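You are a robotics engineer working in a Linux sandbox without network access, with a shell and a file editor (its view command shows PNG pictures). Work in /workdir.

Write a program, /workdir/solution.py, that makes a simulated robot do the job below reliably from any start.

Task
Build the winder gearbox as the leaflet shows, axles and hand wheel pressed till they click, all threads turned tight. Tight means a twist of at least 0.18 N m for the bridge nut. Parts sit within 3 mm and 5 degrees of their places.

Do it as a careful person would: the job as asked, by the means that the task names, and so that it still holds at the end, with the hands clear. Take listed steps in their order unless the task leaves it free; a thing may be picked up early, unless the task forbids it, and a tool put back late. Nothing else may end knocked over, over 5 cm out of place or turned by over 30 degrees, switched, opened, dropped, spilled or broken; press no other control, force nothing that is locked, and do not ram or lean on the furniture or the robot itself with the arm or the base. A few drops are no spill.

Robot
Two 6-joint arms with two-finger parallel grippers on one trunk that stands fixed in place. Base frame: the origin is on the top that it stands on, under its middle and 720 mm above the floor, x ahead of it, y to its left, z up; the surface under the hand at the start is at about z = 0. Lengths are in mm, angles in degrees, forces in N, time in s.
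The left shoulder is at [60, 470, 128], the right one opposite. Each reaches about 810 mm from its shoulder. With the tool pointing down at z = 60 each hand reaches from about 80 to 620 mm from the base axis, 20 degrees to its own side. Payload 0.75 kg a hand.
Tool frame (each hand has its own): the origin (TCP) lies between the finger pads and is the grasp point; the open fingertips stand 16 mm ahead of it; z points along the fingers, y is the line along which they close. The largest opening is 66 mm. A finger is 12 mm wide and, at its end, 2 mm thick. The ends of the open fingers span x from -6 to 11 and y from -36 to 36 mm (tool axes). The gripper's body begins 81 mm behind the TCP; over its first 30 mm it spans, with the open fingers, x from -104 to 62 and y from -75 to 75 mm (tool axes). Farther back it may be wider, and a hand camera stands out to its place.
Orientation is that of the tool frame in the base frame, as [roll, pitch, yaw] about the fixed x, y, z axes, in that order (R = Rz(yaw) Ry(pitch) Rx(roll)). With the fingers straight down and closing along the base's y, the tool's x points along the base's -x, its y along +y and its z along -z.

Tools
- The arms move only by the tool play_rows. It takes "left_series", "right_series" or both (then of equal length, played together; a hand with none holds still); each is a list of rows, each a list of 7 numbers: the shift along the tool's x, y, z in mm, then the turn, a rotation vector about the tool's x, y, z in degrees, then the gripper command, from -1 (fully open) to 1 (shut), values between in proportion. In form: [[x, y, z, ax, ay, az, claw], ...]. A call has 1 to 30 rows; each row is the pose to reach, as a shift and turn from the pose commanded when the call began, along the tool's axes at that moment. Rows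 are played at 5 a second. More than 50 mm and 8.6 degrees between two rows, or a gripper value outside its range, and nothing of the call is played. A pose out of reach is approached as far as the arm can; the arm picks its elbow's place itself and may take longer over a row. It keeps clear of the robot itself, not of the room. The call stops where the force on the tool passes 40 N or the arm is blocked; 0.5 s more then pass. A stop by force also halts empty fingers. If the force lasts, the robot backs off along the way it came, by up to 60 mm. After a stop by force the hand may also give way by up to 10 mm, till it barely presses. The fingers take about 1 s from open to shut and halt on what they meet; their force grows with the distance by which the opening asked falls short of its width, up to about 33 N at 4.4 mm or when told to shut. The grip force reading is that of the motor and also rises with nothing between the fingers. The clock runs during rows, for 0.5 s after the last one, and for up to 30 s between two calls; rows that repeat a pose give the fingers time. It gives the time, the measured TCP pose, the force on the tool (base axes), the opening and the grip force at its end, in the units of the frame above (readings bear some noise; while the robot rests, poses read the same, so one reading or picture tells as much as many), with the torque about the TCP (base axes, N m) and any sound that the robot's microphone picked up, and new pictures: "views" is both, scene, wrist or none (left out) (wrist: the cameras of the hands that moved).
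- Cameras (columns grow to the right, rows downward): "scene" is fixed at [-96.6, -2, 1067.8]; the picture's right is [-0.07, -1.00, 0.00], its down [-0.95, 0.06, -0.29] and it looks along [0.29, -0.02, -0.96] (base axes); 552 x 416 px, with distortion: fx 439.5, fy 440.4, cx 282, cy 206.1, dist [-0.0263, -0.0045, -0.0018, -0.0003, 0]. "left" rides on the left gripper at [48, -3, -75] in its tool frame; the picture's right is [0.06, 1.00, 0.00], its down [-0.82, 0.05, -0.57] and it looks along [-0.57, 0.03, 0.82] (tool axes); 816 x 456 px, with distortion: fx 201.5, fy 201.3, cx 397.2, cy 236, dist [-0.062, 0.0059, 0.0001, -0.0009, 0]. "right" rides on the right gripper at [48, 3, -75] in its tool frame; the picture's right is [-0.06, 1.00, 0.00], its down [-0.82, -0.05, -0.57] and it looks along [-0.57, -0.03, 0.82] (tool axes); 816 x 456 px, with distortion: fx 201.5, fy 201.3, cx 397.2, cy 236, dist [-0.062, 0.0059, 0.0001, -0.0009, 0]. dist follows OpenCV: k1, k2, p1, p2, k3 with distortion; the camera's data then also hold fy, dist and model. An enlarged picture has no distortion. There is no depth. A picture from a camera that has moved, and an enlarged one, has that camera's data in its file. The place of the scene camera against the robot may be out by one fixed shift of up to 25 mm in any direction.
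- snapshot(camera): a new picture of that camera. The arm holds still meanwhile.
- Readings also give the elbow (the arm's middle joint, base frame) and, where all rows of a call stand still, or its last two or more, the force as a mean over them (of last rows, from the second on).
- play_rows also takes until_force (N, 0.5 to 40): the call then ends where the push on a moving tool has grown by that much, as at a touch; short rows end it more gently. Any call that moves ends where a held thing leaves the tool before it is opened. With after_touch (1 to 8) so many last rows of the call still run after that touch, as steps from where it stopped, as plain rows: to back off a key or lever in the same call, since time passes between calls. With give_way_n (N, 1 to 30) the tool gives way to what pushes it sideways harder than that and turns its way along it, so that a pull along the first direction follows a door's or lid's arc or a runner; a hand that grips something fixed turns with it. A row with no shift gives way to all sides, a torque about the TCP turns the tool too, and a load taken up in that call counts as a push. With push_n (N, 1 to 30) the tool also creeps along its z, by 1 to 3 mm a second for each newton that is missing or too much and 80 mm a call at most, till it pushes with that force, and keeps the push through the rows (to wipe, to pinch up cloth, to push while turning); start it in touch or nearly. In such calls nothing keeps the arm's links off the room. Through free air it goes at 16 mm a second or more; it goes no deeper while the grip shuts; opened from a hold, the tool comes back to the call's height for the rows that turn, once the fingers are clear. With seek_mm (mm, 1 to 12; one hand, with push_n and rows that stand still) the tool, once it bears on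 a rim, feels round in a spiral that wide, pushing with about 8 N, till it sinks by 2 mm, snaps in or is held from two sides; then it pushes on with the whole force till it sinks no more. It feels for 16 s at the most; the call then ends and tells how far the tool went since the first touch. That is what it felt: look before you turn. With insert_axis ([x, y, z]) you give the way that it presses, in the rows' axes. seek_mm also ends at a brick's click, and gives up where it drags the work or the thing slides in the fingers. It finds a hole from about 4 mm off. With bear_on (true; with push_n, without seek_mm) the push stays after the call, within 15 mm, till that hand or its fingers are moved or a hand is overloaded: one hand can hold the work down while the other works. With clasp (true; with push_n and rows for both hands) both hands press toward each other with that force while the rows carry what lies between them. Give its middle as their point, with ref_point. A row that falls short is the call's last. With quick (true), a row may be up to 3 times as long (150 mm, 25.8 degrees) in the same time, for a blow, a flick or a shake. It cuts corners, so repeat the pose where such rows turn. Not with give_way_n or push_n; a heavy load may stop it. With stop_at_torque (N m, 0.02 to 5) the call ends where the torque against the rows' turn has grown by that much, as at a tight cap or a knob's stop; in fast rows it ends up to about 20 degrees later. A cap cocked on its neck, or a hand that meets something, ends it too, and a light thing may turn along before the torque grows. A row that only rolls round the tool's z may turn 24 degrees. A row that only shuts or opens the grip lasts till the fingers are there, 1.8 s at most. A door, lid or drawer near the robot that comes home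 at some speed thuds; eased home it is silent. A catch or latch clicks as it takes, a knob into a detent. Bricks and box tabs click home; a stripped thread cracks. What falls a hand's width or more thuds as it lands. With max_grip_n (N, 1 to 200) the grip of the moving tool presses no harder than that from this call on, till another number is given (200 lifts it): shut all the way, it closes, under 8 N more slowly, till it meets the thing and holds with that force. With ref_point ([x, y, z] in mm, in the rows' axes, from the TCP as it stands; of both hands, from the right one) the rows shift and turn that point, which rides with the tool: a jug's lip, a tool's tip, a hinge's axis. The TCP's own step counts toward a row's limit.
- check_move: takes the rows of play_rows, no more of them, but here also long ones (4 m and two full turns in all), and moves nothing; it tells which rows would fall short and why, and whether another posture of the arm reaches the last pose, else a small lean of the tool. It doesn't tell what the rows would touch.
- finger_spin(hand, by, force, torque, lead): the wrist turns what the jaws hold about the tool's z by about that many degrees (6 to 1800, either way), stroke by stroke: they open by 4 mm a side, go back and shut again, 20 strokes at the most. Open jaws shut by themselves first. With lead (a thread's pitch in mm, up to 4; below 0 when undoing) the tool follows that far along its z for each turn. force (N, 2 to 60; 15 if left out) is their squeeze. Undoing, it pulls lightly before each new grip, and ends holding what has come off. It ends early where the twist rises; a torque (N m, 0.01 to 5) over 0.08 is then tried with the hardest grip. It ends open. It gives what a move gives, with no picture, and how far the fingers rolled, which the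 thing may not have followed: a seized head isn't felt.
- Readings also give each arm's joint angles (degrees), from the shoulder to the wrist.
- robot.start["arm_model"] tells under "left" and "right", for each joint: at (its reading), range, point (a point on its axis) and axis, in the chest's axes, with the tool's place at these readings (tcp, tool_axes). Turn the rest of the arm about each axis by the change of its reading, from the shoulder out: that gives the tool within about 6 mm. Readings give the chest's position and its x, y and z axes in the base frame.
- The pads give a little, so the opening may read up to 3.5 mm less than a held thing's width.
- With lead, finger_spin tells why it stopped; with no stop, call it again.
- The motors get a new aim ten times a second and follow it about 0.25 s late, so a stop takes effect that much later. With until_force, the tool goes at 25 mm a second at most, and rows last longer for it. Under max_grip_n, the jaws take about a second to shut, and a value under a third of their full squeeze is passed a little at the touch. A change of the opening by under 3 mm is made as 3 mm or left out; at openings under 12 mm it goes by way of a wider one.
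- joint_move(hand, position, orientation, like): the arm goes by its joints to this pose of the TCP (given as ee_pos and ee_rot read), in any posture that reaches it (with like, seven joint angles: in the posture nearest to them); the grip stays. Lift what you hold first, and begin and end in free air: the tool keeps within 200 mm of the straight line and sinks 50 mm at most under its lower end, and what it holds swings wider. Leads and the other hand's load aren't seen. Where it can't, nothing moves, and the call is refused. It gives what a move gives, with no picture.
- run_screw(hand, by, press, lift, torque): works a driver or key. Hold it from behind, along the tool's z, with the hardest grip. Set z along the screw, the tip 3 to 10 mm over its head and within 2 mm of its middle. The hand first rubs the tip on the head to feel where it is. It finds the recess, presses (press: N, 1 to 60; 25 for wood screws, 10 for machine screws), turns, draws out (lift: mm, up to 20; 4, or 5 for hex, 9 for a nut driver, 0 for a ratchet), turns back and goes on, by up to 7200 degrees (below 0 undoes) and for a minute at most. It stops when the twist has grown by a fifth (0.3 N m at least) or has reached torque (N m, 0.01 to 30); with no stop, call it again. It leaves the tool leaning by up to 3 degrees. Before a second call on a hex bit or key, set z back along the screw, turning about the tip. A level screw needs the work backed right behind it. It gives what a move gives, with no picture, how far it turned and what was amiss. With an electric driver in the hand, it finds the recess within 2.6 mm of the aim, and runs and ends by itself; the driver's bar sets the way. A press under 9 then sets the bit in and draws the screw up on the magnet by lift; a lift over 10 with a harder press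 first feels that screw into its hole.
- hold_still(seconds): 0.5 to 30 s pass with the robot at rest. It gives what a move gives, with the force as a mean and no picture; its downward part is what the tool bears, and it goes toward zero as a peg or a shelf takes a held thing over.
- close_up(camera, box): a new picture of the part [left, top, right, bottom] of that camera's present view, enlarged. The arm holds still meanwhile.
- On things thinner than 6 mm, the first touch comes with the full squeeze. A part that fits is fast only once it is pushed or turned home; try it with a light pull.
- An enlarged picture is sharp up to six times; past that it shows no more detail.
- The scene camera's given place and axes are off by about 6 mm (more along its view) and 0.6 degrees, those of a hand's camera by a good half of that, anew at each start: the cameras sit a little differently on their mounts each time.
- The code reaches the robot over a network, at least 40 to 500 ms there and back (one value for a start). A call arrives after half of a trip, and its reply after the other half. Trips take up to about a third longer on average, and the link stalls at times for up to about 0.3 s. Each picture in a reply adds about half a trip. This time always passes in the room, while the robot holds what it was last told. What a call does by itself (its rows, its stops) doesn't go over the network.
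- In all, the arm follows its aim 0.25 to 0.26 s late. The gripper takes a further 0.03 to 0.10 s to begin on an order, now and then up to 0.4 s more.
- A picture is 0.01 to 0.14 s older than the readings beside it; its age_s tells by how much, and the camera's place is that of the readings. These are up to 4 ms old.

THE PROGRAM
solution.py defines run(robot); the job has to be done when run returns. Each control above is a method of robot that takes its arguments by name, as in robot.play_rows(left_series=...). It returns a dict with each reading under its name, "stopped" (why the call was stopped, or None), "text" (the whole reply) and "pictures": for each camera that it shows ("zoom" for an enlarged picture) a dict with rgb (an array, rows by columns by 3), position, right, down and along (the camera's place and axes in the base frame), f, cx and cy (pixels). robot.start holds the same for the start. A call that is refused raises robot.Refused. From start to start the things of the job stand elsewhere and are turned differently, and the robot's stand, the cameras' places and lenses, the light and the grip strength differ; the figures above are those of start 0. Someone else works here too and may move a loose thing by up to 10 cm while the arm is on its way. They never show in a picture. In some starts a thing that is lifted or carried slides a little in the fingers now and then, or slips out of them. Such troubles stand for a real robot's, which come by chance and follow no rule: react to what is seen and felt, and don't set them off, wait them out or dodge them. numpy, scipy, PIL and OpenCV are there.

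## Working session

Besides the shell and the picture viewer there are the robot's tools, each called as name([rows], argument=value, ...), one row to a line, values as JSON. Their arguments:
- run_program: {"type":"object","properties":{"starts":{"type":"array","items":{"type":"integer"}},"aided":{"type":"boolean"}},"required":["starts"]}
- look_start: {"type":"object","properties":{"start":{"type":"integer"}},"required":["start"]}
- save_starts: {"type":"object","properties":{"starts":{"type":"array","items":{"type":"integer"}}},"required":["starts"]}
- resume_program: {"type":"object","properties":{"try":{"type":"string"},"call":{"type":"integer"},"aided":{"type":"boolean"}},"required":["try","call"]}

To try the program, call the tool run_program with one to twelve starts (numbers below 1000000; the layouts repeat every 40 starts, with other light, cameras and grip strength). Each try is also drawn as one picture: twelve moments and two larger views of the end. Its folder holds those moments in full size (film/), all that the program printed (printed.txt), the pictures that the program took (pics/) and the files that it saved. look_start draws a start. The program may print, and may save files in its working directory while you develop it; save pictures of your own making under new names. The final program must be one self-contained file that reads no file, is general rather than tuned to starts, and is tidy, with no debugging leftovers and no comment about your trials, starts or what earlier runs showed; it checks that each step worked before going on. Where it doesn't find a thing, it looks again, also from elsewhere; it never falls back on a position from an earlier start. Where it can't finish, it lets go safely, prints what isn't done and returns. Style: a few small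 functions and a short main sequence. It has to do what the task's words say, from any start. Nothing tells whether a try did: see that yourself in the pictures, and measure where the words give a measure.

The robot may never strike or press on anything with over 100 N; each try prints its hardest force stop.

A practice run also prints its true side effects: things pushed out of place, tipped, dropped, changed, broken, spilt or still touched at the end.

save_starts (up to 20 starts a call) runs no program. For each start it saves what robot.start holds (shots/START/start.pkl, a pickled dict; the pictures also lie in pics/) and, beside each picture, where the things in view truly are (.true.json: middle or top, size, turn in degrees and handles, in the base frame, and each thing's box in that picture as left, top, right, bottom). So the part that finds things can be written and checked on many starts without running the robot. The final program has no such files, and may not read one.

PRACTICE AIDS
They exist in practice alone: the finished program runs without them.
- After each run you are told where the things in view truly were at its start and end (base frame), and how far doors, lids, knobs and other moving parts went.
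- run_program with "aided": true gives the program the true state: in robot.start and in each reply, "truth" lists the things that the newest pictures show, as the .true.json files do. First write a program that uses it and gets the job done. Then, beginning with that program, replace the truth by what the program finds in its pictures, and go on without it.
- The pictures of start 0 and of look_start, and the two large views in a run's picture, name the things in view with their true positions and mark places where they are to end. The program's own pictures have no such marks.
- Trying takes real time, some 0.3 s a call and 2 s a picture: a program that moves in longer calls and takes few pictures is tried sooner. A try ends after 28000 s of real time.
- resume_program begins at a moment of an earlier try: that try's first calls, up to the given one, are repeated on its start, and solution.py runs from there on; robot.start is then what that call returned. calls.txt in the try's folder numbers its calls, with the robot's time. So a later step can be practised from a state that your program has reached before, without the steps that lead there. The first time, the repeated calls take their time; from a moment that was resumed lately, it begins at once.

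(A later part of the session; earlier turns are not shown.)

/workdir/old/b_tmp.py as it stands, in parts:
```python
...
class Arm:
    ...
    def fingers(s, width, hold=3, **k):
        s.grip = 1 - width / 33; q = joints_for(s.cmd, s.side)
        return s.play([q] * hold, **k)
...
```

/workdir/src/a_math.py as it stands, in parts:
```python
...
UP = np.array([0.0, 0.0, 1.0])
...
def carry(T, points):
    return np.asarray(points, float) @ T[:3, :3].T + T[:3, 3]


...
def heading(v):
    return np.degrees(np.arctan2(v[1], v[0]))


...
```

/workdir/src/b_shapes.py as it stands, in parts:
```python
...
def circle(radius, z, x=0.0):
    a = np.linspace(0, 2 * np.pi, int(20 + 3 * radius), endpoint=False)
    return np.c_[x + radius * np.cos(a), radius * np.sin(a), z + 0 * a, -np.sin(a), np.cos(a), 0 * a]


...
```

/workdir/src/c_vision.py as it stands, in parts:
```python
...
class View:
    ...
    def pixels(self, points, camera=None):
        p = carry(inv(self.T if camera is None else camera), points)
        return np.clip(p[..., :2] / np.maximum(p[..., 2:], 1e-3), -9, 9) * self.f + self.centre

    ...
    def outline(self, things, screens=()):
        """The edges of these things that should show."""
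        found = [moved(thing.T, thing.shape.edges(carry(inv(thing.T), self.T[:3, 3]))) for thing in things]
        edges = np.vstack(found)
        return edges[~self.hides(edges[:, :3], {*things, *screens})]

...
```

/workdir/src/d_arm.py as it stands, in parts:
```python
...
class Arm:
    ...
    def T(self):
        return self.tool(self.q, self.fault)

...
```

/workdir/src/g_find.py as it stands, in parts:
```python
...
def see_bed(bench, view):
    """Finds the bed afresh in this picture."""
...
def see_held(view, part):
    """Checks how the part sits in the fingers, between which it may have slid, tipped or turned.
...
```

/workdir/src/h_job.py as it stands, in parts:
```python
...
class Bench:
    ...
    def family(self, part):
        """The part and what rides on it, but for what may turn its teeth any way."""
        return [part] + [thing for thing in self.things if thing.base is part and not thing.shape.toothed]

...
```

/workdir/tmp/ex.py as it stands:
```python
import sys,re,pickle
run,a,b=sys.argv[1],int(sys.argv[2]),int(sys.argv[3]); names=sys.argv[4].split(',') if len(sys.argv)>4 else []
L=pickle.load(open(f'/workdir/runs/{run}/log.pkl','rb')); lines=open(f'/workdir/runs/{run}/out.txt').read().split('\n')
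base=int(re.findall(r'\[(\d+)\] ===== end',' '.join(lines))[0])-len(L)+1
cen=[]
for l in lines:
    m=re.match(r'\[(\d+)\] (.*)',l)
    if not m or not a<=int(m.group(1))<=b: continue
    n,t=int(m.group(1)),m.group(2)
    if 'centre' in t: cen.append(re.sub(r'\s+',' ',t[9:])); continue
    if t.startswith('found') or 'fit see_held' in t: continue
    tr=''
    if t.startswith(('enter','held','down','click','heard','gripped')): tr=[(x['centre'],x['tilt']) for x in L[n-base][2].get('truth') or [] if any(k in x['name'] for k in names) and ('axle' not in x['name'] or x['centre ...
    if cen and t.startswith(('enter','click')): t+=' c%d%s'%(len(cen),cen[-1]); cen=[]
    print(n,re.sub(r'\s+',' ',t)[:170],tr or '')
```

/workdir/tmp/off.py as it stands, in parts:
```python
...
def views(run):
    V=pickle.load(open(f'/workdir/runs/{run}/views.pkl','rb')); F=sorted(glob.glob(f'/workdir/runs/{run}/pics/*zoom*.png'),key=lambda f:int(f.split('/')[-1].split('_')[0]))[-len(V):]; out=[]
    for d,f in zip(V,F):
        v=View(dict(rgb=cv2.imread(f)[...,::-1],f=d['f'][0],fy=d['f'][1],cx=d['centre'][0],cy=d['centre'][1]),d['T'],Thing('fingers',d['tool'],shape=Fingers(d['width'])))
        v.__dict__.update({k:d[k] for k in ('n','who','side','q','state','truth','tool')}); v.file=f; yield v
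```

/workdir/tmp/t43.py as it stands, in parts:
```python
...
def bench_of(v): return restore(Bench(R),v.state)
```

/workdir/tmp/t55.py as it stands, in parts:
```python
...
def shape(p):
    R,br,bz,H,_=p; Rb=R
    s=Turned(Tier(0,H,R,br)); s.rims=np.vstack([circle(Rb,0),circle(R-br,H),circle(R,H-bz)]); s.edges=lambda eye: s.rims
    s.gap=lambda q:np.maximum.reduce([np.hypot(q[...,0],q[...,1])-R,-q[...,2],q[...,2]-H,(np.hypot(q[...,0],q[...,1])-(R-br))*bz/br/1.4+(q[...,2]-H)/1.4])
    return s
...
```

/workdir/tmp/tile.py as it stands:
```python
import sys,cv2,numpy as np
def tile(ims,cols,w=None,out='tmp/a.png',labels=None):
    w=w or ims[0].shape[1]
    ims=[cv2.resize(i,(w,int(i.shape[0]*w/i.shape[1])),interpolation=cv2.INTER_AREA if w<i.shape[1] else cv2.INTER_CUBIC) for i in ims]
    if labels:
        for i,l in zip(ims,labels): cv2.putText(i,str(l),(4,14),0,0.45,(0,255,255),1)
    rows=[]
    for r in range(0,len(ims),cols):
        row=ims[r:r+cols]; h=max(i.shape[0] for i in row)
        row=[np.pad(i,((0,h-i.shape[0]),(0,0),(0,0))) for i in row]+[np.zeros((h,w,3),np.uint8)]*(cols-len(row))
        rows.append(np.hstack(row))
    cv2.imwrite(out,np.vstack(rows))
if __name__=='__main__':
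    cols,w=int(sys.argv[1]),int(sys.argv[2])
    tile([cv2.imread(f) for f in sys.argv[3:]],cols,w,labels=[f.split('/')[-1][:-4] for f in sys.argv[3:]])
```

```bash
cd /workdir && python3 tmp/ex.py 052_start5 690 741 pillar | grep -v "fit see_bed" | cut -c1-220;  python3 tmp/ex.py 052_start7 527 590 pillar | grep -v "fit see_bed"| cut -c1-220
```

```text
690  bed 0.77 
690 seated 0.80 
690 ===== Step(name='pillar', x=115.0, z=16, entry=78) t 1180.20 
690 move pillar [256.73 292.47 0. ] 0.00 left (0, 135, 105) False 
692  fit locate 221 0.58 [-0.24 -0.37 0.49 -0.01] 
694  fit locate 220 0.57 [-0.27 0.23 0.74 -0. ] 
696 gripped 12.30 [ 1.04 0.95 36.51] [([258.0, 299.0, 24.0], 0), ([302.0, 135.0, 40.0], 0)]
701 held 0.77 0.73 [-0.01 0. 0.01] [ 0.83 0. -2.03] [([202.0, 3.0, 42.0], 0), ([302.0, 135.0, 40.0], 0)]
706 move pillar [195. 0. 0.] 0.28 right (0, 255, 255) True 
709  fit locate 221 0.42 [-0.21 0.11 0.11 0. ] 
711  fit locate 221 0.49 [-0.4 -0.11 0.67 0.03] 
713 gripped 12.60 [ 0.92 -0.65 34.35] [([202.0, 1.0, 24.0], 1), ([302.0, 135.0, 40.0], 0)]
715 ===== held t 1229.70 
718 held 0.82 0.82 [ 0.03 0.1 -0.01] [ 0.59 -0.03 -0.05] [([252.0, -92.0, 119.0], 0), ([302.0, 135.0, 40.0], 0)]
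718  bed 0.69 
726 enter [-0.6 2.48 63.5 0.42 -0.1 ] F [-3.3, -7.1, 9.9] w 12.60 c7[-0.22 -0.16] [([252.0, -87.0, 102.0], 0), ([302.0, 135.0, 40.0], 0)]
727 coax [-2.17 6.63 63.02 1.41 0.11] F [1.6, 5.2, 9.1] w 12.30 
728 coax [-3.25 9.47 62.51 2.2 0.26] F [0.0, 0.4, 6.2] w 12.30 
730 coax [-3.57 10.07 62.66 2.39 0.32] F [3.3, 8.6, 11.7] w 12.30 
731 coax [-4.12 11.53 62.44 2.9 0.38] F [2.3, 7.1, 10.1] w 12.30 
733 held 0.72 0.68 [-0.05 -0.03 0. ] [-2.37 0.11 2.01] [([253.0, -93.0, 122.0], 12), ([302.0, 135.0, 40.0], 0)]
733  bed 0.49 
736 enter [-0.16 -0.46 54.97 -1.5 0.11] F [-0.3, -3.5, 0.9] w 12.30 c2[-0.28 -0.08] [([251.0, -95.0, 96.0], 13), ([302.0, 135.0, 40.0], 0)]
737 down [ 3.7 -6.21 -0.86 -1.29 -0.4 ] F [0.5, -2.7, 14.6] w 12.30 [([251.0, -102.0, 41.0], 13), ([303.0, 137.0, 40.0], 0)]
741  bed 0.32 
741 seated 0.14 
741 TROUBLE the pillar is not on its seat 
527  bed 0.85 
527 seated 0.82 
527 ===== Step(name='pillar', x=115.0, z=16, entry=78) t 895.20 
527 move pillar [236.68 11.82 0. ] 0.50 right (0, 255, 255) True 
530  fit locate 221 0.53 [-0.07 -0.18 0.28 -0.02] 
532  fit locate 220 0.57 [ 0.23 0.42 0.44 -0. ] 
534 gripped 12.20 [-1.06 -1.2 33.21] [([323.0, 13.0, 40.0], 0), ([237.0, 9.0, 24.0], 0)]
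536 ===== held t 914.60 
539 held 0.80 0.80 [ 0.04 0.06 -0.01] [ 1.12 -0.05 -0.05] [([323.0, 13.0, 40.0], 0), ([299.0, -216.0, 118.0], 0)]
539  bed 0.70 
543 enter [ 3.76 2.34 63.43 -0.69 0.06] F [-5.0, -4.4, 9.4] w 12.20 c3[0.44 0.14] [([323.0, 13.0, 40.0], 0), ([303.0, -211.0, 102.0], 2)]
544 coax [ 4.58 3.65 63.27 -0.35 -0.23] F [1.5, 3.2, 12.2] w 12.20 
545 coax [ 5.36 6.42 62.61 0.31 -0.49] F [3.0, 4.0, 11.2] w 12.20 
547 coax [ 5.14 6.04 62.71 0.21 -0.46] F [1.0, 1.1, 9.6] w 12.20 
548 coax [ 5.81 8.05 62.34 0.7 -0.58] F [1.6, 2.7, 10.6] w 12.20 
550 held 0.71 0.70 [0.01 0.01 0. ] [-0.5 0.02 -1. ] [([323.0, 13.0, 40.0], 0), ([301.0, -216.0, 124.0], 8)]
550  bed 0.52 
554 enter [ 2.33 3.17 64.34 0.21 0.02] F [-5.1, -4.5, 11.6] w 12.20 c3[ 0.25 -0.41] [([323.0, 13.0, 40.0], 0), ([301.0, -214.0, 103.0], 9)]
555 coax [ 2.85 4.41 64.06 0.48 -0.14] F [2.8, 5.0, 9.5] w 12.20 
556 coax [ 3.07 4.69 64.07 0.58 -0.17] F [0.9, 1.2, 7.7] w 12.20 
558 coax [ 2.68 4.31 64.15 0.5 -0.05] F [2.4, 1.8, 7.8] w 12.20 
559 coax [ 2.72 5.62 62.48 0.89 -0.14] F [0.5, 0.6, 5.1] w 12.20 
561 held 0.71 0.71 [0.03 0.02 0. ] [-0.03 0.02 -0.01] [([323.0, 13.0, 40.0], 0), ([300.0, -216.0, 122.0], 9)]
561  bed 0.59 
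569 enter [ 1.79 1.55 64.04 -0.48 0.26] F [-5.4, -3.7, 10.8] w 12.20 c7[ 0.2 -0.28] [([323.0, 13.0, 40.0], 0), ([300.0, -217.0, 103.0], 14)]
570 coax [ 2.01 1.83 63.94 -0.38 0.23] F [0.1, 1.0, 10.4] w 12.20 
571 coax [ 2.54 2.46 63.77 -0.12 0.07] F [3.1, 3.7, 10.3] w 12.20 
573 coax [ 2.33 1.97 63.86 -0.21 0.09] F [2.5, 2.4, 9.0] w 12.20 
574 coax [ 2.67 3.18 63.59 0.15 -0.1 ] F [1.3, 2.0, 9.4] w 12.20 
576 held 0.70 0.63 [-0.01 2.99 0. ] [ 1.2 -0.11 0.02] [([323.0, 13.0, 40.0], 0), ([299.0, -218.0, 123.0], 16)]
576  bed 0.59 
580 enter [ 1.78 2.75 63.75 -0.32 0.27] F [-6.4, -5.2, 9.2] w 12.20 c3[0.03 0.04] [([323.0, 13.0, 40.0], 0), ([300.0, -216.0, 103.0], 14)]
581 coax [ 1.93 3.46 63.69 0.05 0.08] F [2.5, 3.3, 10.9] w 12.20 
582 coax [ 2.05 3.53 63.69 0.15 0.06] F [0.3, 1.9, 10.7] w 12.20 
584 coax [-0.35 -0.62 60.72 -0.68 0.46] F [-0.7, 0.4, 2.2] w 12.20 
585 coax [-0.47 -1.04 57.14 -0.68 0.46] F [0.0, 0.7, 2.5] w 12.20 
586 down [ 0.33 -9.43 0.9 -1.13 0.62] F [-2.5, -7.4, 18.2] w 12.20 [([324.0, 15.0, 40.0], 0), ([298.0, -228.0, 41.0], 14)]
590  bed 0.42 
590 seated 0.07 
590 TROUBLE the pillar is not on its seat 
```

```bash
cd /workdir && ls runs/052_start5/m718* runs/052_start7/m539* runs/052_start4/m557*; python3 tmp/tile.py 2 816 runs/052_start5/m718_held.jpg runs/052_start5/m718_see_bed.jpg runs/052_start7/m539_held.jpg runs/052_start7/m539_see_bed.jpg; for r in runs/052_start*; do echo $r; grep -A0 "===== Step\|\] enter\|\] move" $r/out.txt | awk '/Step/{s=$0; sub(/.*name=/,"",s); sub(/, z=.*/,"",s)} /move/{m=$0; sub(/.*\] [0-9.]+ /,"",m)} /enter/{print s, m, $0}' | grep "pillar\|spacer" | cut -c1-170; done
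```

```text
runs/052_start4/m557_held.jpg
runs/052_start4/m557_see_bed.jpg
runs/052_start4/m557_see_held.jpg
runs/052_start5/m718_held.jpg
runs/052_start5/m718_see_bed.jpg
runs/052_start5/m718_see_held.jpg
runs/052_start7/m539_held.jpg
runs/052_start7/m539_see_bed.jpg
runs/052_start7/m539_see_held.jpg
runs/052_start1
'short spacer', x=0 left (8, 135, 90) True [285] enter [ 2.15  0.52 56.89  0.05 -0.1 ] F [-3.4, 5.1, 6.3] w 12.20
'short spacer', x=0 left (8, 135, 90) True [297] enter [ 1.67 -0.99 53.83 -0.39 -0.37] F [-1.4, 1.2, 5.8] w 12.20
'medium spacer', x=36.35 right (0, 255, 270) True [339] enter [ 0.83 -0.54 48.62 -0.71  0.58] F [-1.0, -2.2, 2.4] w 11.80
'long spacer', x=72.7 right (16, 255, 270) True [373] enter [ 1.89  1.66 55.07  0.33 -0.33] F [-6.2, -7.6, 9.0] w 11.50
'long spacer', x=72.7 right (16, 255, 270) True [384] enter [-1.93  0.76 48.55 -0.18  1.44] F [-2.7, -2.5, 1.7] w 11.50
'pillar', x=-115.0 left (0, 105, 120) True [557] enter [-0.6   1.27 55.61  1.2   0.38] F [-1.4, 3.4, 0.1] w 12.20
'pillar', x=115.0 right (0, 255, 270) True [601] enter [-0.62  0.07 55.15  0.55  0.86] F [-1.9, -3.1, 0.0] w 12.60
runs/052_start10
'short spacer', x=0 left (0, 150, 60) True [231] enter [ 1.22  0.   51.48 -0.04 -0.01] F [0.3, 0.7, 2.8] w 11.70
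'medium spacer', x=36.35 left (0, 135, 60) True [275] enter [ 0.15  0.54 48.99 -0.21  0.35] F [-0.8, 2.3, 1.6] w 11.70
'long spacer', x=72.7 left (0, 105, 75) True [309] enter [-0.12  0.25 48.45  0.43  0.68] F [-1.5, 5.4, 2.2] w 12.30
'pillar', x=-115.0 right (0, 255, 255) True [520] enter [-2.31  5.41 63.5  -0.29  0.18] F [-0.5, -1.7, 12.2] w 12.20
'pillar', x=115.0 left (0, 120, 60) True [545] enter [-1.05  0.56 56.04  0.25  1.9 ] F [-2.4, 4.4, 1.5] w 12.10
runs/052_start11
'short spacer', x=0 left (0, 105, 90) True [232] enter [-0.41  0.59 49.12  1.33  0.99] F [-0.7, 2.2, 1.5] w 12.20
'medium spacer', x=36.35 left (0, 105, 90) True [250] enter [-0.29  0.62 50.42  0.82  0.5 ] F [-1.3, 1.8, 2.5] w 12.60
'long spacer', x=72.7 left (8, 120, 90) True [289] enter [-0.05 -1.9  48.03  0.51  1.06] F [-6.0, 16.8, -1.8] w 12.10
'pillar', x=-115.0 left (0, 120, 105) True [521] enter [-0.59  1.33 55.81  1.17  1.02] F [-3.8, 6.4, -1.3] w 12.20
'pillar', x=115.0 right (0, 255, 270) True [563] enter [-0.25 -0.14 55.49 -0.97  0.26] F [-1.2, -3.1, 0.8] w 12.20
runs/052_start3
'short spacer', x=0 right (0, 255, 330) True [270] enter [-0.02  0.3  47.06 -0.36  1.41] F [-2.4, -5.2, 0.6] w 12.20
'medium spacer', x=36.35 right (0, 255, 315) True [322] enter [-0.24 -0.38 48.57 -0.69  0.98] F [-0.4, -3.5, 1.9] w 11.70
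'long spacer', x=72.7 right (0, 255, 165) True [340] enter [-0.23 -0.8  47.96 -0.29 -1.26] F [-1.1, -6.3, -0.6] w 12.20
'pillar', x=-115.0 right (0, 255, 180) True [523] enter [ 0.29 -0.96 55.32 -1.38 -1.12] F [-2.4, -3.5, 0.2] w 12.90
'pillar', x=115.0 left (0, 150, 135) True [550] enter [ 2.45 -1.69 60.98  0.34 -0.19] F [-1.0, 15.1, 3.0] w 12.70
'pillar', x=115.0 left (0, 150, 135) True [562] enter [-0.34  0.31 54.81  1.74  0.68] F [-0.8, 16.5, -2.5] w 12.40
runs/052_start4
'short spacer', x=0 left (0, 225, 90) True [216] enter [-0.28  0.01 48.34 -1.07  0.34] F [-2.5, 3.7, 1.6] w 11.90
'medium spacer', x=36.35 left (0, 105, 90) True [309] enter [ 0.39 -1.55 48.49  1.09  1.21] F [-1.4, 3.5, 1.9] w 12.00
'long spacer', x=72.7 left (0, 135, 105) True [335] enter [-0.13  0.26 46.98  0.75  1.26] F [-3.2, 6.8, -0.7] w 11.80
'pillar', x=-115.0 right (0, 255, 240) True [540] enter [-0.09 -0.02 54.99 -1.5   0.29] F [-2.6, -3.3, 0.1] w 12.70
'pillar', x=115.0 left (0, 120, 90) True [559] enter [ 1.91 -1.9  63.52  0.17  0.35] F [-3.7, 6.7, 9.9] w 12.50
'pillar', x=115.0 left (0, 120, 90) True [573] enter [ 3.01 -1.79 64.18 -0.19  0.04] F [-3.2, 7.1, 10.0] w 12.00
'pillar', x=115.0 left (0, 120, 90) True [587] enter [ 0.81  0.87 64.47  0.3   0.19] F [-3.4, 7.9, 11.7] w 12.20
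'pillar', x=115.0 left (0, 120, 90) True [597] enter [-0.4  -1.39 61.98  0.42  0.79] F [-4.0, 10.1, 7.9] w 12.00
'pillar', x=115.0 left (0, 120, 90) True [610] enter [ 0.99  0.95 54.47  0.75  1.24] F [-1.0, 3.3, 0.8] w 12.00
runs/052_start5
'short spacer', x=0 left (0, 90, 75) True [226] enter [-0.48  1.79 47.63  1.35  0.28] F [-2.7, 8.0, 0.2] w 12.00
'medium spacer', x=36.35 left (0, 165, 75) True [267] enter [ 0.38 -0.1  47.79  0.04  0.92] F [-2.6, 7.4, 1.6] w 11.80
'long spacer', x=72.7 left (8, 135, 90) True [310] enter [-2.03  1.29 48.09  0.13  0.97] F [-2.1, 8.2, 0.1] w 12.30
'pillar', x=-115.0 left (0, 135, 105) True [685] enter [-0.91  0.14 55.79  0.7   1.68] F [-1.5, 4.1, 0.5] w 12.90
'pillar', x=115.0 right (0, 255, 255) True [726] enter [-0.6   2.48 63.5   0.42 -0.1 ] F [-3.3, -7.1, 9.9] w 12.60
'pillar', x=115.0 right (0, 255, 255) True [736] enter [-0.16 -0.46 54.97 -1.5   0.11] F [-0.3, -3.5, 0.9] w 12.30
runs/052_start7
'short spacer', x=0 right (0, 255, 270) True [269] enter [ 0.7   0.83 49.   -0.58  0.24] F [-0.8, -0.4, 3.0] w 11.50
'medium spacer', x=36.35 right (0, 255, 270) True [301] enter [ 0.03  0.3  47.97 -0.94  0.75] F [-4.3, -4.0, 1.4] w 12.20
'long spacer', x=72.7 right (0, 240, 255) True [329] enter [-0.7  -0.35 46.4  -1.1   1.42] F [-6.4, -6.4, -1.1] w 12.20
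'pillar', x=-115.0 left (0, 150, 105) True [522] enter [-1.37  0.33 57.42  0.19  1.25] F [-0.3, 2.8, 2.4] w 12.90
'pillar', x=115.0 right (0, 255, 255) True [543] enter [ 3.76  2.34 63.43 -0.69  0.06] F [-5.0, -4.4, 9.4] w 12.20
'pillar', x=115.0 right (0, 255, 255) True [554] enter [ 2.33  3.17 64.34  0.21  0.02] F [-5.1, -4.5, 11.6] w 12.20
'pillar', x=115.0 right (0, 255, 255) True [569] enter [ 1.79  1.55 64.04 -0.48  0.26] F [-5.4, -3.7, 10.8] w 12.20
'pillar', x=115.0 right (0, 255, 255) True [580] enter [ 1.78  2.75 63.75 -0.32  0.27] F [-6.4, -5.2, 9.2] w 12.20
runs/052_start9
'short spacer', x=0 left (0, 105, 90) True [250] enter [ 2.24 -2.   55.07  0.28  0.21] F [-4.1, 10.2, 7.9] w 11.70
'short spacer', x=0 left (0, 105, 90) True [259] enter [-0.36  1.27 45.68  1.41  0.97] F [-5.0, 11.7, -1.8] w 11.70
'medium spacer', x=36.35 left (8, 105, 90) True [291] enter [ 1.29 -2.08 54.43  0.19  0.17] F [-3.6, 10.5, 5.3] w 11.90
'medium spacer', x=36.35 left (8, 105, 90) True [301] enter [-0.17 -0.67 47.9   0.4   0.87] F [-2.0, 4.3, 1.8] w 11.90
'long spacer', x=72.7 left (0, 105, 105) True [334] enter [ 0.77 -1.42 48.24  0.88  0.16] F [-3.7, 9.6, -0.5] w 12.30
```

View /workdir/tmp/a.png

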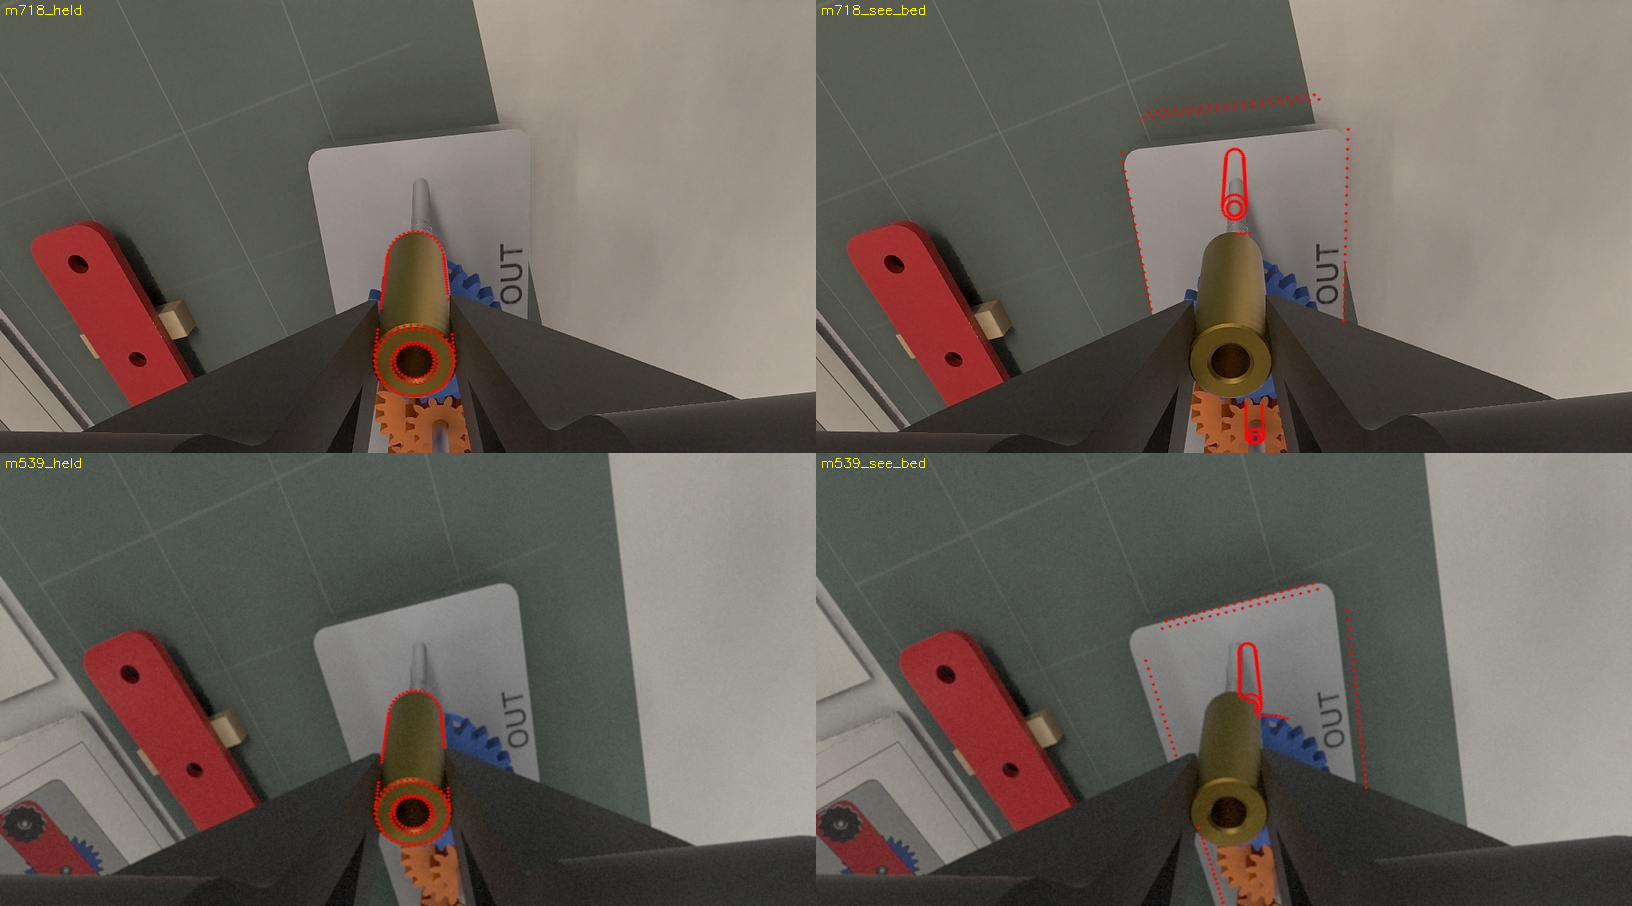

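```bash
cd /workdir && cat tmp/t43.py; grep "^\[718\]" runs/052_start5/out.txt;  grep "^\[539\]" runs/052_start7/out.txt; grep "^\[7[12][0-9]\]" runs/052_start5/out.txt | cut -c1-150
```

```text
exec(open('/workdir/tmp/off.py').read())
_views=views
for f in ('d_arm','e_cal','f_plan','g_find','h_job'): exec(open(f'/workdir/src/{f}.py').read())
exec(open('/workdir/src/dev.py').read().split('_fit, _look')[0])
views=_views
class R: start={}
def bench_of(v): return restore(Bench(R),v.state)
[718]   fit see_held 207 0.62 [-0.08  0.41  0.05  0.01]
[718] held 0.82 0.82 [ 0.03  0.1  -0.01] [ 0.59 -0.03 -0.05]
[718]   fit see_bed 211 0.71 [-0.25 -1.12 -0.    0.07]
[718]   fit see_bed 321 0.24 [-0.04  0.92  0.01  0.08]
[718]   bed 0.69
[539]   fit see_held 204 0.62 [0.15 0.35 0.05 0.01]
[539] held 0.80 0.80 [ 0.04  0.06 -0.01] [ 1.12 -0.05 -0.05]
[539]   fit see_bed 239 0.66 [-0.65  0.22  0.07 -0.02]
[539]   fit see_bed 224 0.26 [-1.05  0.14  0.    0.01]
[539]   bed 0.70
[711]   fit locate 221 0.49 [-0.4  -0.11  0.67  0.03]
[713] gripped 12.60 [ 0.92 -0.65 34.35]
[715] ===== held t 1229.70
[718]   fit see_held 207 0.62 [-0.08  0.41  0.05  0.01]
[718] held 0.82 0.82 [ 0.03  0.1  -0.01] [ 0.59 -0.03 -0.05]
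[718]   fit see_bed 211 0.71 [-0.25 -1.12 -0.    0.07]
[718]   fit see_bed 321 0.24 [-0.04  0.92  0.01  0.08]
[718]   bed 0.69
[719]   centre [-0.71 -0.97]
[720]   centre [-1.2  -0.35]
[721]   centre [0.25 1.02]
[722]   centre [0.34 1.05]
[723]   centre [ 0.3  -1.34]
[724]   centre [ 0.12 -0.66]
[725]   centre [-0.22 -0.16]
[726] enter [-0.6   2.48 63.5   0.42 -0.1 ] F [-3.3, -7.1, 9.9] w 12.60
[727] coax [-2.17  6.63 63.02  1.41  0.11] F [1.6, 5.2, 9.1] w 12.30
[728] coax [-3.25  9.47 62.51  2.2   0.26] F [0.0, 0.4, 6.2] w 12.30
```

```bash
cd /workdir && cat tmp/off.py; cat > tmp/t110.py <<'EOF'
exec(open('/workdir/tmp/t43.py').read())
import sys
P=lambda *a:None
mark=lambda *a,**k:None
files=[]
for spec in sys.argv[1:]:
    run,n=spec.split('@')
    v=[v for v in views(run) if v.n==int(n)][0]
    b=bench_of(v)
    class A:
        def __init__(s,T): s.T=T
    part=[t for t in b.things if isinstance(t.base,Arm)][0]
    part.base=A(v.fingers.T)
    see_held(v,part); see_bed(b,v)
    pts=np.vstack([v.outline(b.family(b.bed),b.things)[::2,:3], v.outline([part])[::2,:3]])
    im=(255*((v.rgb[...,::-1]-8)/255)**0.7).astype(np.uint8).copy()
    c=v.pixels(part.place); k=4
    x0,y0=int(c[0]-100),int(c[1]-140); x0=max(0,x0); y0=max(0,y0)
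    im=cv2.resize(im[y0:y0+200,x0:x0+200],None,fx=k,fy=k,interpolation=cv2.INTER_CUBIC)
    for u in v.pixels(pts): cv2.circle(im,(int((u[0]-x0+0.5)*k),int((u[1]-y0+0.5)*k)),1,(0,0,255),-1)
    f='/tmp/p_%s_%s.png'%(run,n); cv2.imwrite(f,im); files.append(f)
    print(spec,'part in bed',carry(inv(b.bed.T),part.place), 'part', carry(part.T,UP*part.shape.height/2),'bed',b.bed.place,heading(b.bed.T[:3,0]),[(t['name'],t['centre'],t['yaw']) for t in v.truth if 'bed' in t['name'] or t['name']==part.name])
import os; os.system('python3 /workdir/tmp/tile.py 2 800 '+' '.join(files))
EOF
python3 tmp/t110.py 052_start5@718 052_start7@539 052_start4@557 052_start11@561
```

```text
import sys,pickle,glob,time
for f in ('a_math','b_shapes','c_vision'): exec(open(f'/workdir/src/{f}.py').read())
sys.path.insert(0,'/workdir/tmp'); from tile import tile
np.set_printoptions(suppress=True, linewidth=200, precision=2)
def ee(r,n): return pose(r[n+'_ee_pos'],Rotation.from_euler('xyz',r[n+'_ee_rot'],degrees=True).as_rotvec(degrees=True))
def setfault(v,fault):
    v.tool=tool_at(v.q+fault[:6],v.side); v.T=v.tool@twist(fault[6:])@MOUNT[v.side]; v.fingers=Thing('fingers',v.tool,shape=Fingers(v.width))
def zooms(run,faults=None):
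    L=pickle.load(open(f'/workdir/runs/{run}/log.pkl','rb')); out=[]
    for i,(n,k,r) in enumerate(L):
        if n=='close_up' and k['camera']!='scene':
            nm=k['camera']; side=1 if nm=='left' else -1
            v=View(r['pictures']['zoom'],None,None); v.side=side; v.i=i; v.q=joints_for(ee(last,nm),side); v.width=last[nm+'_gripper_width']; v.truth=r.get('truth')
            setfault(v,faults[side] if faults else np.zeros(12)); out.append(v)
        elif 'left_ee_pos' in r: last=r
    return out
def draw(v,pts,col=(0,0,255),im=None,gamma=.7):
    if im is None: im=(255*((v.rgb[...,::-1]-8)/255)**gamma).astype(np.uint8).copy()
    for u in v.pixels(pts[:,:3]): cv2.circle(im,(int(u[0]*8),int(u[1]*8)),7,col,-1,cv2.LINE_AA,3)
    return im
TRUTH=pickle.load(open('/workdir/tmp/allt.pkl','rb'))
def views(run):
    V=pickle.load(open(f'/workdir/runs/{run}/views.pkl','rb')); F=sorted(glob.glob(f'/workdir/runs/{run}/pics/*zoom*.png'),key=lambda f:int(f.split('/')[-1].split('_')[0]))[-len(V):]; out=[]
    for d,f in zip(V,F):
        v=View(dict(rgb=cv2.imread(f)[...,::-1],f=d['f'][0],fy=d['f'][1],cx=d['centre'][0],cy=d['centre'][1]),d['T'],Thing('fingers',d['tool'],shape=Fingers(d['width'])))
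        v.__dict__.update({k:d[k] for k in ('n','who','side','q','state','truth','tool')}); v.file=f; yield v
052_start5@718 part in bed [117.36   1.24  96.16] part [244.5  -96.31 120.15] bed [270.82  18.    -0.14] -103.27864833100705 [('gearbox bed', [277.0, 22.0, 39.0], -103.0), ('pillar', [252.0, -92.0, 119.0], -162.0), ('pillar', [302.0, 135.0, 40.0], -53.0)]
052_start7@539 part in bed [117.49   0.19  95.8 ] part [ 300.94 -213.11  119.1 ] bed [311.53 -95.96  -0.51] -95.28488615854074 [('gearbox bed', [311.0, -100.0, 39.0], -96.0), ('pillar', [323.0, 13.0, 40.0], 80.0), ('pillar', [299.0, -216.0, 118.0], -63.0)]
052_start4@557 part in bed [114.47   0.65  94.46] part [274.5  109.8  118.59] bed [268.92  -4.    -0.26] 86.58301605618632 [('gearbox bed', [264.0, -6.0, 39.0], 85.0), ('pillar', [272.0, 107.0, 117.0], -99.0), ('pillar', [255.0, -121.0, 40.0], 88.0)]Traceback (most recent call last):
  File "/workdir/tmp/t110.py", line 8, in <module>
    v=[v for v in views(run) if v.n==int(n)][0]
      ~~~~~~~~~~~~~~~~~~~~~~~~~~~~~~~~~~~~~~^^^
IndexError: list index out of range
```

View /workdir/tmp/a.png

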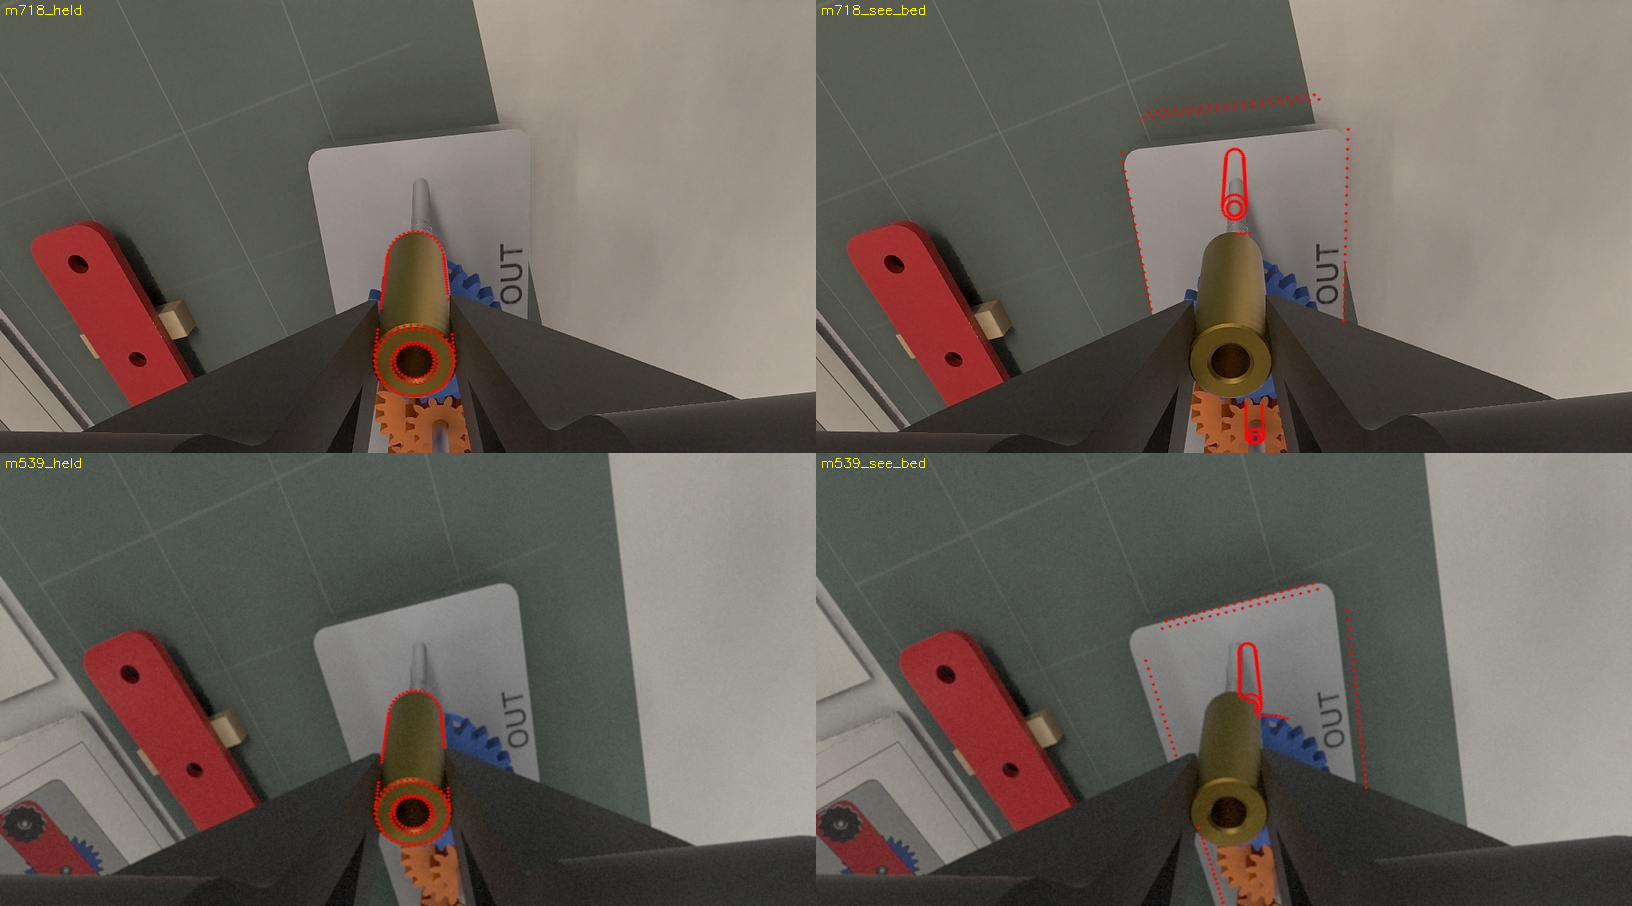

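```bash
cd /workdir && for r in runs/052_start* runs/056_start11 runs/075_start11; do grep "===== Step\|\] down" $r/out.txt | awk -v r=${r#runs/} '/Step/{s=$0; sub(/.*name=/,"",s); sub(/, z=.*/,"",s)} /down/{print s, r, $0}'; done | grep -v "^'axle" | sort -s -k1,1 | cut -c1-150
```

```text
'bridge', x=0 052_start1 [621] down [-0.01  0.25 -0.41  0.02 -0.12] F [4.0, 5.4, 8.5] w 29.40
'bridge', x=0 052_start10 [568] down [ 0.69  0.8   7.12  0.27 -0.73] F [2.2, 5.3, 12.6] w 29.40
'bridge', x=0 052_start10 [601] down [ 0.61  0.17  5.02  0.17 -0.62] F [3.3, 10.0, 5.9] w 29.40
'bridge', x=0 052_start10 [632] down [ 1.22  0.05 -1.45  0.08 -0.3 ] F [1.3, 5.5, 2.7] w 29.40
'bridge', x=0 052_start11 [582] down [-0.28  0.55 -0.1  -0.03 -0.11] F [5.9, 15.6, 2.6] w 29.60
'bridge', x=0 052_start3 [587] down [ 0.01  0.29  0.06 -0.13 -0.03] F [1.5, 6.8, 4.1] w 29.40
'double gear', x=-36.35 052_start1 [440] down [ 0.08  0.19  0.01 -0.12  0.16] F [2.7, 6.4, 7.5] w 26.20
'double gear', x=0 052_start1 [473] down [ 0.2  -0.01 -0.94  0.18 -0.09] F [1.1, 2.5, 4.0] w 26.20
'double gear', x=36.35 052_start1 [493] down [ 1.11  0.17  6.7  -0.03 -0.06] F [0.9, 1.9, 15.4] w 26.20
'double gear', x=-36.35 052_start10 [372] down [-0.01  0.26 -0.24  0.2  -0.19] F [0.9, 3.2, 7.4] w 25.70
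'double gear', x=0 052_start10 [402] down [ 0.24  0.46 -0.6  -0.01  0.19] F [1.3, 3.0, 6.1] w 26.30
'double gear', x=36.35 052_start10 [439] down [-0.73 -0.75 -0.78 -0.02  0.08] F [6.8, 13.8, 2.3] w 25.50
'double gear', x=-36.35 052_start11 [360] down [ 0.29  0.47 -0.65 -0.18  0.27] F [3.0, 11.0, 7.7] w 26.20
'double gear', x=0 052_start11 [427] down [-0.31  0.1   0.18 -0.1   0.12] F [2.5, 5.0, 7.9] w 25.70
'double gear', x=36.35 052_start11 [450] down [ 0.08  0.35 -0.52  0.15  0.04] F [1.5, 2.7, 4.6] w 25.50
'double gear', x=-36.35 052_start3 [401] down [-0.17 -0.03 -0.09 -0.15  0.16] F [0.8, 0.6, 7.3] w 25.80
'double gear', x=0 052_start3 [419] down [ 0.01 -0.3  -0.77 -0.18  0.02] F [1.6, 1.3, 6.7] w 26.20
'double gear', x=36.35 052_start3 [452] down [ 0.05 -0.13 -0.42  0.01  0.01] F [1.3, 4.5, 7.2] w 25.50
'double gear', x=-36.35 052_start4 [403] down [ 0.5  -0.65 -0.42 -0.13  0.08] F [1.1, 2.8, 6.7] w 25.50
'double gear', x=0 052_start4 [431] down [ 0.81  0.43 -1.38 -0.01 -0.07] F [1.3, 3.5, 5.5] w 26.00
'double gear', x=36.35 052_start4 [460] down [ 0.01 -0.15 -0.46 -0.12  0.17] F [7.7, 16.8, 1.0] w 26.20
'double gear', x=-36.35 052_start5 [389] down [ 0.43  0.47  5.83 -0.   -0.14] F [2.7, 5.5, 14.0] w 25.50
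'double gear', x=0 052_start5 [536] down [ 1.02 -0.29 -0.81 -0.05 -0.25] F [3.8, 8.7, 7.1] w 25.80
'double gear', x=36.35 052_start5 [568] down [-1.57 -0.12  6.16 -0.03  0.28] F [0.6, 1.2, 14.7] w 25.80
'double gear', x=-36.35 052_start7 [378] down [ 0.32  0.57 -0.34  0.16 -0.14] F [0.0, 0.2, 3.4] w 25.90
'double gear', x=0 052_start7 [418] down [-0.29 -1.02 -0.26 -0.26  0.08] F [0.9, 1.0, 5.5] w 25.90
'double gear', x=36.35 052_start7 [448] down [ 0.01 -0.55  0.25 -0.08 -0.04] F [0.3, 0.9, 4.1] w 25.50
'double gear', x=-36.35 052_start9 [401] down [ 0.59 -0.36 -0.46  0.13 -0.05] F [1.4, -2.5, 5.9] w 25.70
'double gear', x=0 052_start9 [477] down [-0.05  0.74  0.28 -0.    0.15] F [1.6, 2.9, 5.1] w 26.20
'long spacer', x=72.7 052_start1 [385] down [ 0.27  0.57  1.04  0.44 -0.01] F [1.0, -1.8, 10.7] w 11.50
'long spacer', x=72.7 052_start10 [310] down [-0.06  0.5   1.21  0.1   0.14] F [1.2, -3.2, 7.5] w 12.30
'long spacer', x=72.7 052_start11 [290] down [ 0.63  0.12  0.61 -0.05 -0.36] F [1.6, -3.1, 5.2] w 11.90
'long spacer', x=72.7 052_start3 [341] down [-0.19  0.39  0.89  0.14 -0.03] F [-0.7, 2.6, 9.5] w 12.20
'long spacer', x=72.7 052_start4 [336] down [ 0.36  0.26  0.52  0.37 -0.07] F [1.6, -3.6, 8.4] w 11.80
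'long spacer', x=72.7 052_start5 [311] down [0.14 0.25 0.62 0.32 0.04] F [3.8, -8.6, 9.2] w 12.30
'long spacer', x=72.7 052_start7 [330] down [-0.02  0.05  0.36 -0.11  0.04] F [1.9, 1.9, 10.5] w 12.20
'long spacer', x=72.7 052_start9 [335] down [-0.23 -0.65  0.64  0.08  0.27] F [1.7, -8.1, 8.7] w 12.10
'medium spacer', x=36.35 052_start1 [340] down [-0.01 -0.32  2.1   0.06  0.03] F [3.1, 4.7, 11.3] w 11.80
'medium spacer', x=36.35 052_start10 [276] down [-0.26  0.15  0.08 -0.02 -0.09] F [2.8, -3.7, 8.8] w 11.70
'medium spacer', x=36.35 052_start11 [251] down [ 0.13  0.27 -0.74  0.23  0.08] F [1.5, -2.5, 6.1] w 12.60
'medium spacer', x=36.35 052_start3 [323] down [-0.19 -0.21  1.39 -0.2   0.23] F [0.5, 1.0, 11.7] w 11.70
'medium spacer', x=36.35 052_start4 [310] down [ 0.47 -1.31 -1.28  0.22 -0.  ] F [0.3, -2.3, 4.5] w 12.00
'medium spacer', x=36.35 052_start5 [268] down [-0.13 -0.19 -0.2   0.15 -0.15] F [-0.6, 0.1, 7.1] w 11.80
'medium spacer', x=36.35 052_start7 [302] down [ 0.34 -0.09  0.15 -0.01  0.25] F [-0.2, 0.9, 9.4] w 12.20
'medium spacer', x=36.35 052_start9 [302] down [ 1.1  -0.29  1.19  0.13 -0.15] F [0.4, -2.2, 8.1] w 11.90
'output gear', x=72.7 052_start1 [527] down [ 0.2   1.27 -0.62  0.02  0.06] F [2.5, 5.6, 10.3] w 28.10
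'output gear', x=72.7 052_start10 [485] down [-0.03  0.13  0.02  0.12  0.02] F [5.3, 14.7, 1.9] w 28.60
'output gear', x=72.7 052_start11 [491] down [ 0.9  -0.36 -0.13  0.26 -0.1 ] F [3.5, 4.9, 8.5] w 28.90
'output gear', x=72.7 052_start3 [476] down [ 0.57 -0.86 -0.51 -0.27  0.19] F [0.5, 1.9, 6.0] w 28.10
'output gear', x=72.7 052_start4 [495] down [ 0.11 -0.28 -0.33  0.04 -0.01] F [2.7, -6.3, 1.5] w 28.10
'output gear', x=72.7 052_start5 [652] down [ 0.05  0.57 -0.51  0.05 -0.26] F [4.8, 7.6, 7.6] w 28.00
'output gear', x=72.7 052_start7 [486] down [ 0.25  0.03 -0.45 -0.1   0.07] F [0.7, 0.3, 6.4] w 28.70
'pillar', x=-115.0 052_start1 [558] down [ 0.17  0.41  1.29 -0.02 -0.  ] F [3.5, -4.3, 10.0] w 12.20
'pillar', x=115.0 052_start1 [602] down [-0.32  0.32  0.77  0.01 -0.12] F [2.1, 3.3, 10.5] w 12.60
'pillar', x=-115.0 052_start10 [525] down [-1.35  4.05 -0.25  1.02  0.4 ] F [2.2, 4.8, 4.4] w 12.00
'pillar', x=115.0 052_start10 [546] down [ 0.61 -0.27  1.16 -0.15  0.06] F [4.3, -5.3, 8.4] w 12.10
'pillar', x=-115.0 052_start11 [522] down [-0.27  0.47  2.    0.08 -0.02] F [1.7, -1.3, 11.8] w 12.20
'pillar', x=115.0 052_start11 [564] down [ 0.24 -0.27  0.7  -0.33 -0.  ] F [2.0, 5.2, 10.1] w 12.20
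'pillar', x=-115.0 052_start3 [524] down [ 0.16 -0.79  1.06  0.02 -0.15] F [1.0, 2.3, 11.5] w 12.90
'pillar', x=115.0 052_start3 [563] down [ 0.62 -0.14 -0.23  0.16 -0.14] F [0.8, -17.4, 2.5] w 12.40
'pillar', x=-115.0 052_start4 [541] down [ 0.17  0.11  1.06 -0.22  0.05] F [0.0, 1.6, 12.0] w 12.70
'pillar', x=115.0 052_start4 [611] down [-2.63  8.81 -1.65  0.94  0.56] F [-0.5, 5.7, 8.5] w 12.00
'pillar', x=-115.0 052_start5 [686] down [ 0.49  0.86  1.28  0.25 -0.16] F [3.7, -2.1, 12.4] w 12.90
'pillar', x=115.0 052_start5 [737] down [ 3.7  -6.21 -0.86 -1.29 -0.4 ] F [0.5, -2.7, 14.6] w 12.30
'pillar', x=-115.0 052_start7 [523] down [-0.71  0.6   0.19  0.17  0.2 ] F [2.2, -2.3, 6.0] w 12.90
'pillar', x=115.0 052_start7 [586] down [ 0.33 -9.43  0.9  -1.13  0.62] F [-2.5, -7.4, 18.2] w 12.20
'short spacer', x=0 052_start1 [299] down [ 8.7  -4.89 43.31 -1.46 -4.17] F [-7.8, 14.4, 30.4] w 11.80
'short spacer', x=0 052_start10 [233] down [-0.37  0.18  2.    0.21 -0.13] F [1.5, -4.5, 7.7] w 11.70
'short spacer', x=0 052_start11 [233] down [-0.46  0.79  1.04  0.15  0.1 ] F [1.9, -2.2, 7.0] w 12.20
'short spacer', x=0 052_start3 [271] down [-0.32 -0.07  1.78 -0.15  0.23] F [-2.1, 0.8, 14.5] w 12.20
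'short spacer', x=0 052_start4 [217] down [-0.31  0.25  1.33  0.   -0.  ] F [1.1, -3.6, 7.9] w 11.90
'short spacer', x=0 052_start5 [227] down [-0.2   0.37  0.91  0.15 -0.09] F [1.0, -2.9, 6.2] w 12.30
'short spacer', x=0 052_start7 [270] down [-0.2  -0.39 -0.35  0.09  0.01] F [0.5, 1.1, 4.6] w 11.50
'short spacer', x=0 052_start9 [260] down [0.45 0.34 0.97 0.32 0.18] F [2.2, -4.8, 10.9] w 11.70
```

```bash
cd /workdir && diff <(sed -n '/def centre/,/def rise/p' old/src_v8/d_arm.py) <(sed -n '/def centre/,/def rise/p' src/d_arm.py); python3 tmp/t110.py 052_start5@718 052_start7@539 052_start4@557 052_start7@550 052_start5@733 052_start4@604 2>&1 | cut -c1-250
```

```text
1,2c1,2
<     def centre(self, point, target, within):
<         """Aims a point of the tool at the target by the wrist alone; returns the shoulder's turn that is left to reach it.
---
>     def centre(self, point, target, within, way=None):
>         """Aims a point of the tool at the target by the wrist alone; returns how far it then has to go along `way`.
4c4
<         The joints stick and slip, so the fewer of them move, the truer is the way."""
---
>         The joints stick and slip, so the fewer of them move, the truer is the way: by default that of the shoulder."""
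8,10c8,10
<             ways = self.levers(place)[[1, 3, 4]]
<             drop, *turns = np.linalg.solve(ways.T, target - place)
<             off = np.abs(turns) * norm(ways[1:], axis=1)
---
>             levers = self.levers(place)
>             rest, *turns = np.linalg.solve(np.c_[levers[1] if way is None else way, levers[3], levers[4]], target - place)
>             off = np.abs(turns) * norm(levers[3:5], axis=1)
16c16
<         return drop
---
>         return rest
19,22c19,22
<         """Sinks a point of the tool past the target by the shoulder alone."""
<         drop = self.centre(point, target, 0.6) + depth / norm(self.levers(target)[1])
<         self.slack = WRIST * (self.command - self.q - sag(self.q))
<         self.play([self.repose + (0, lead, 0, 0, 0, 0) for lead in (0, *np.linspace(0.4, FRICTION[1] + drop, 7))])
---
>         """Lowers a point of the tool so far past the target by the shoulder alone."""
>         turn = self.centre(point, target, 0.6) + depth / norm(self.levers(target)[1])
>         leads = np.sign(turn) * np.r_[0, np.linspace(0.4, FRICTION[1] + abs(turn), 7)]
>         self.play([self.repose + lead * SHOULDER_ALONE for lead in leads])
052_start5@718 part in bed [117.36   1.24  96.16] part [244.5  -96.31 120.15] bed [270.82  18.    -0.14] -103.27864833100705 [('gearbox bed', [277.0, 22.0, 39.0], -103.0), ('pillar', [252.0, -92.0, 119.0], -162.0), ('pillar', [302.0, 135.0, 40.0], -5
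052_start7@539 part in bed [117.49   0.19  95.8 ] part [ 300.94 -213.11  119.1 ] bed [311.53 -95.96  -0.51] -95.28488615854074 [('gearbox bed', [311.0, -100.0, 39.0], -96.0), ('pillar', [323.0, 13.0, 40.0], 80.0), ('pillar', [299.0, -216.0, 118.0], -
052_start4@557 part in bed [114.47   0.65  94.46] part [274.5  109.8  118.59] bed [268.92  -4.    -0.26] 86.58301605618632 [('gearbox bed', [264.0, -6.0, 39.0], 85.0), ('pillar', [272.0, 107.0, 117.0], -99.0), ('pillar', [255.0, -121.0, 40.0], 88.0)]
052_start7@550 part in bed [113.85   2.06 101.52] part [ 302.88 -210.03  124.83] bed [311.44 -96.09  -0.49] -95.30672835752208 [('gearbox bed', [311.0, -100.0, 39.0], -96.0), ('pillar', [323.0, 13.0, 40.0], 80.0), ('pillar', [301.0, -216.0, 124.0], -
052_start5@733 part in bed [112.29   1.33  96.88] part [246.28 -91.56 120.91] bed [271.11  17.93  -0.11] -103.15901774567816 [('gearbox bed', [277.0, 22.0, 39.0], -103.0), ('pillar', [253.0, -93.0, 122.0], -152.0), ('pillar', [302.0, 135.0, 40.0], -5
052_start4@604 part in bed [113.85  -2.12  96.49] part [277.45 109.12 120.75] bed [269.05  -3.92  -0.17] 86.4598264115608 [('gearbox bed', [264.0, -6.0, 39.0], 85.0), ('pillar', [275.0, 112.0, 123.0], -91.0), ('pillar', [255.0, -121.0, 40.0], 88.0)]
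```

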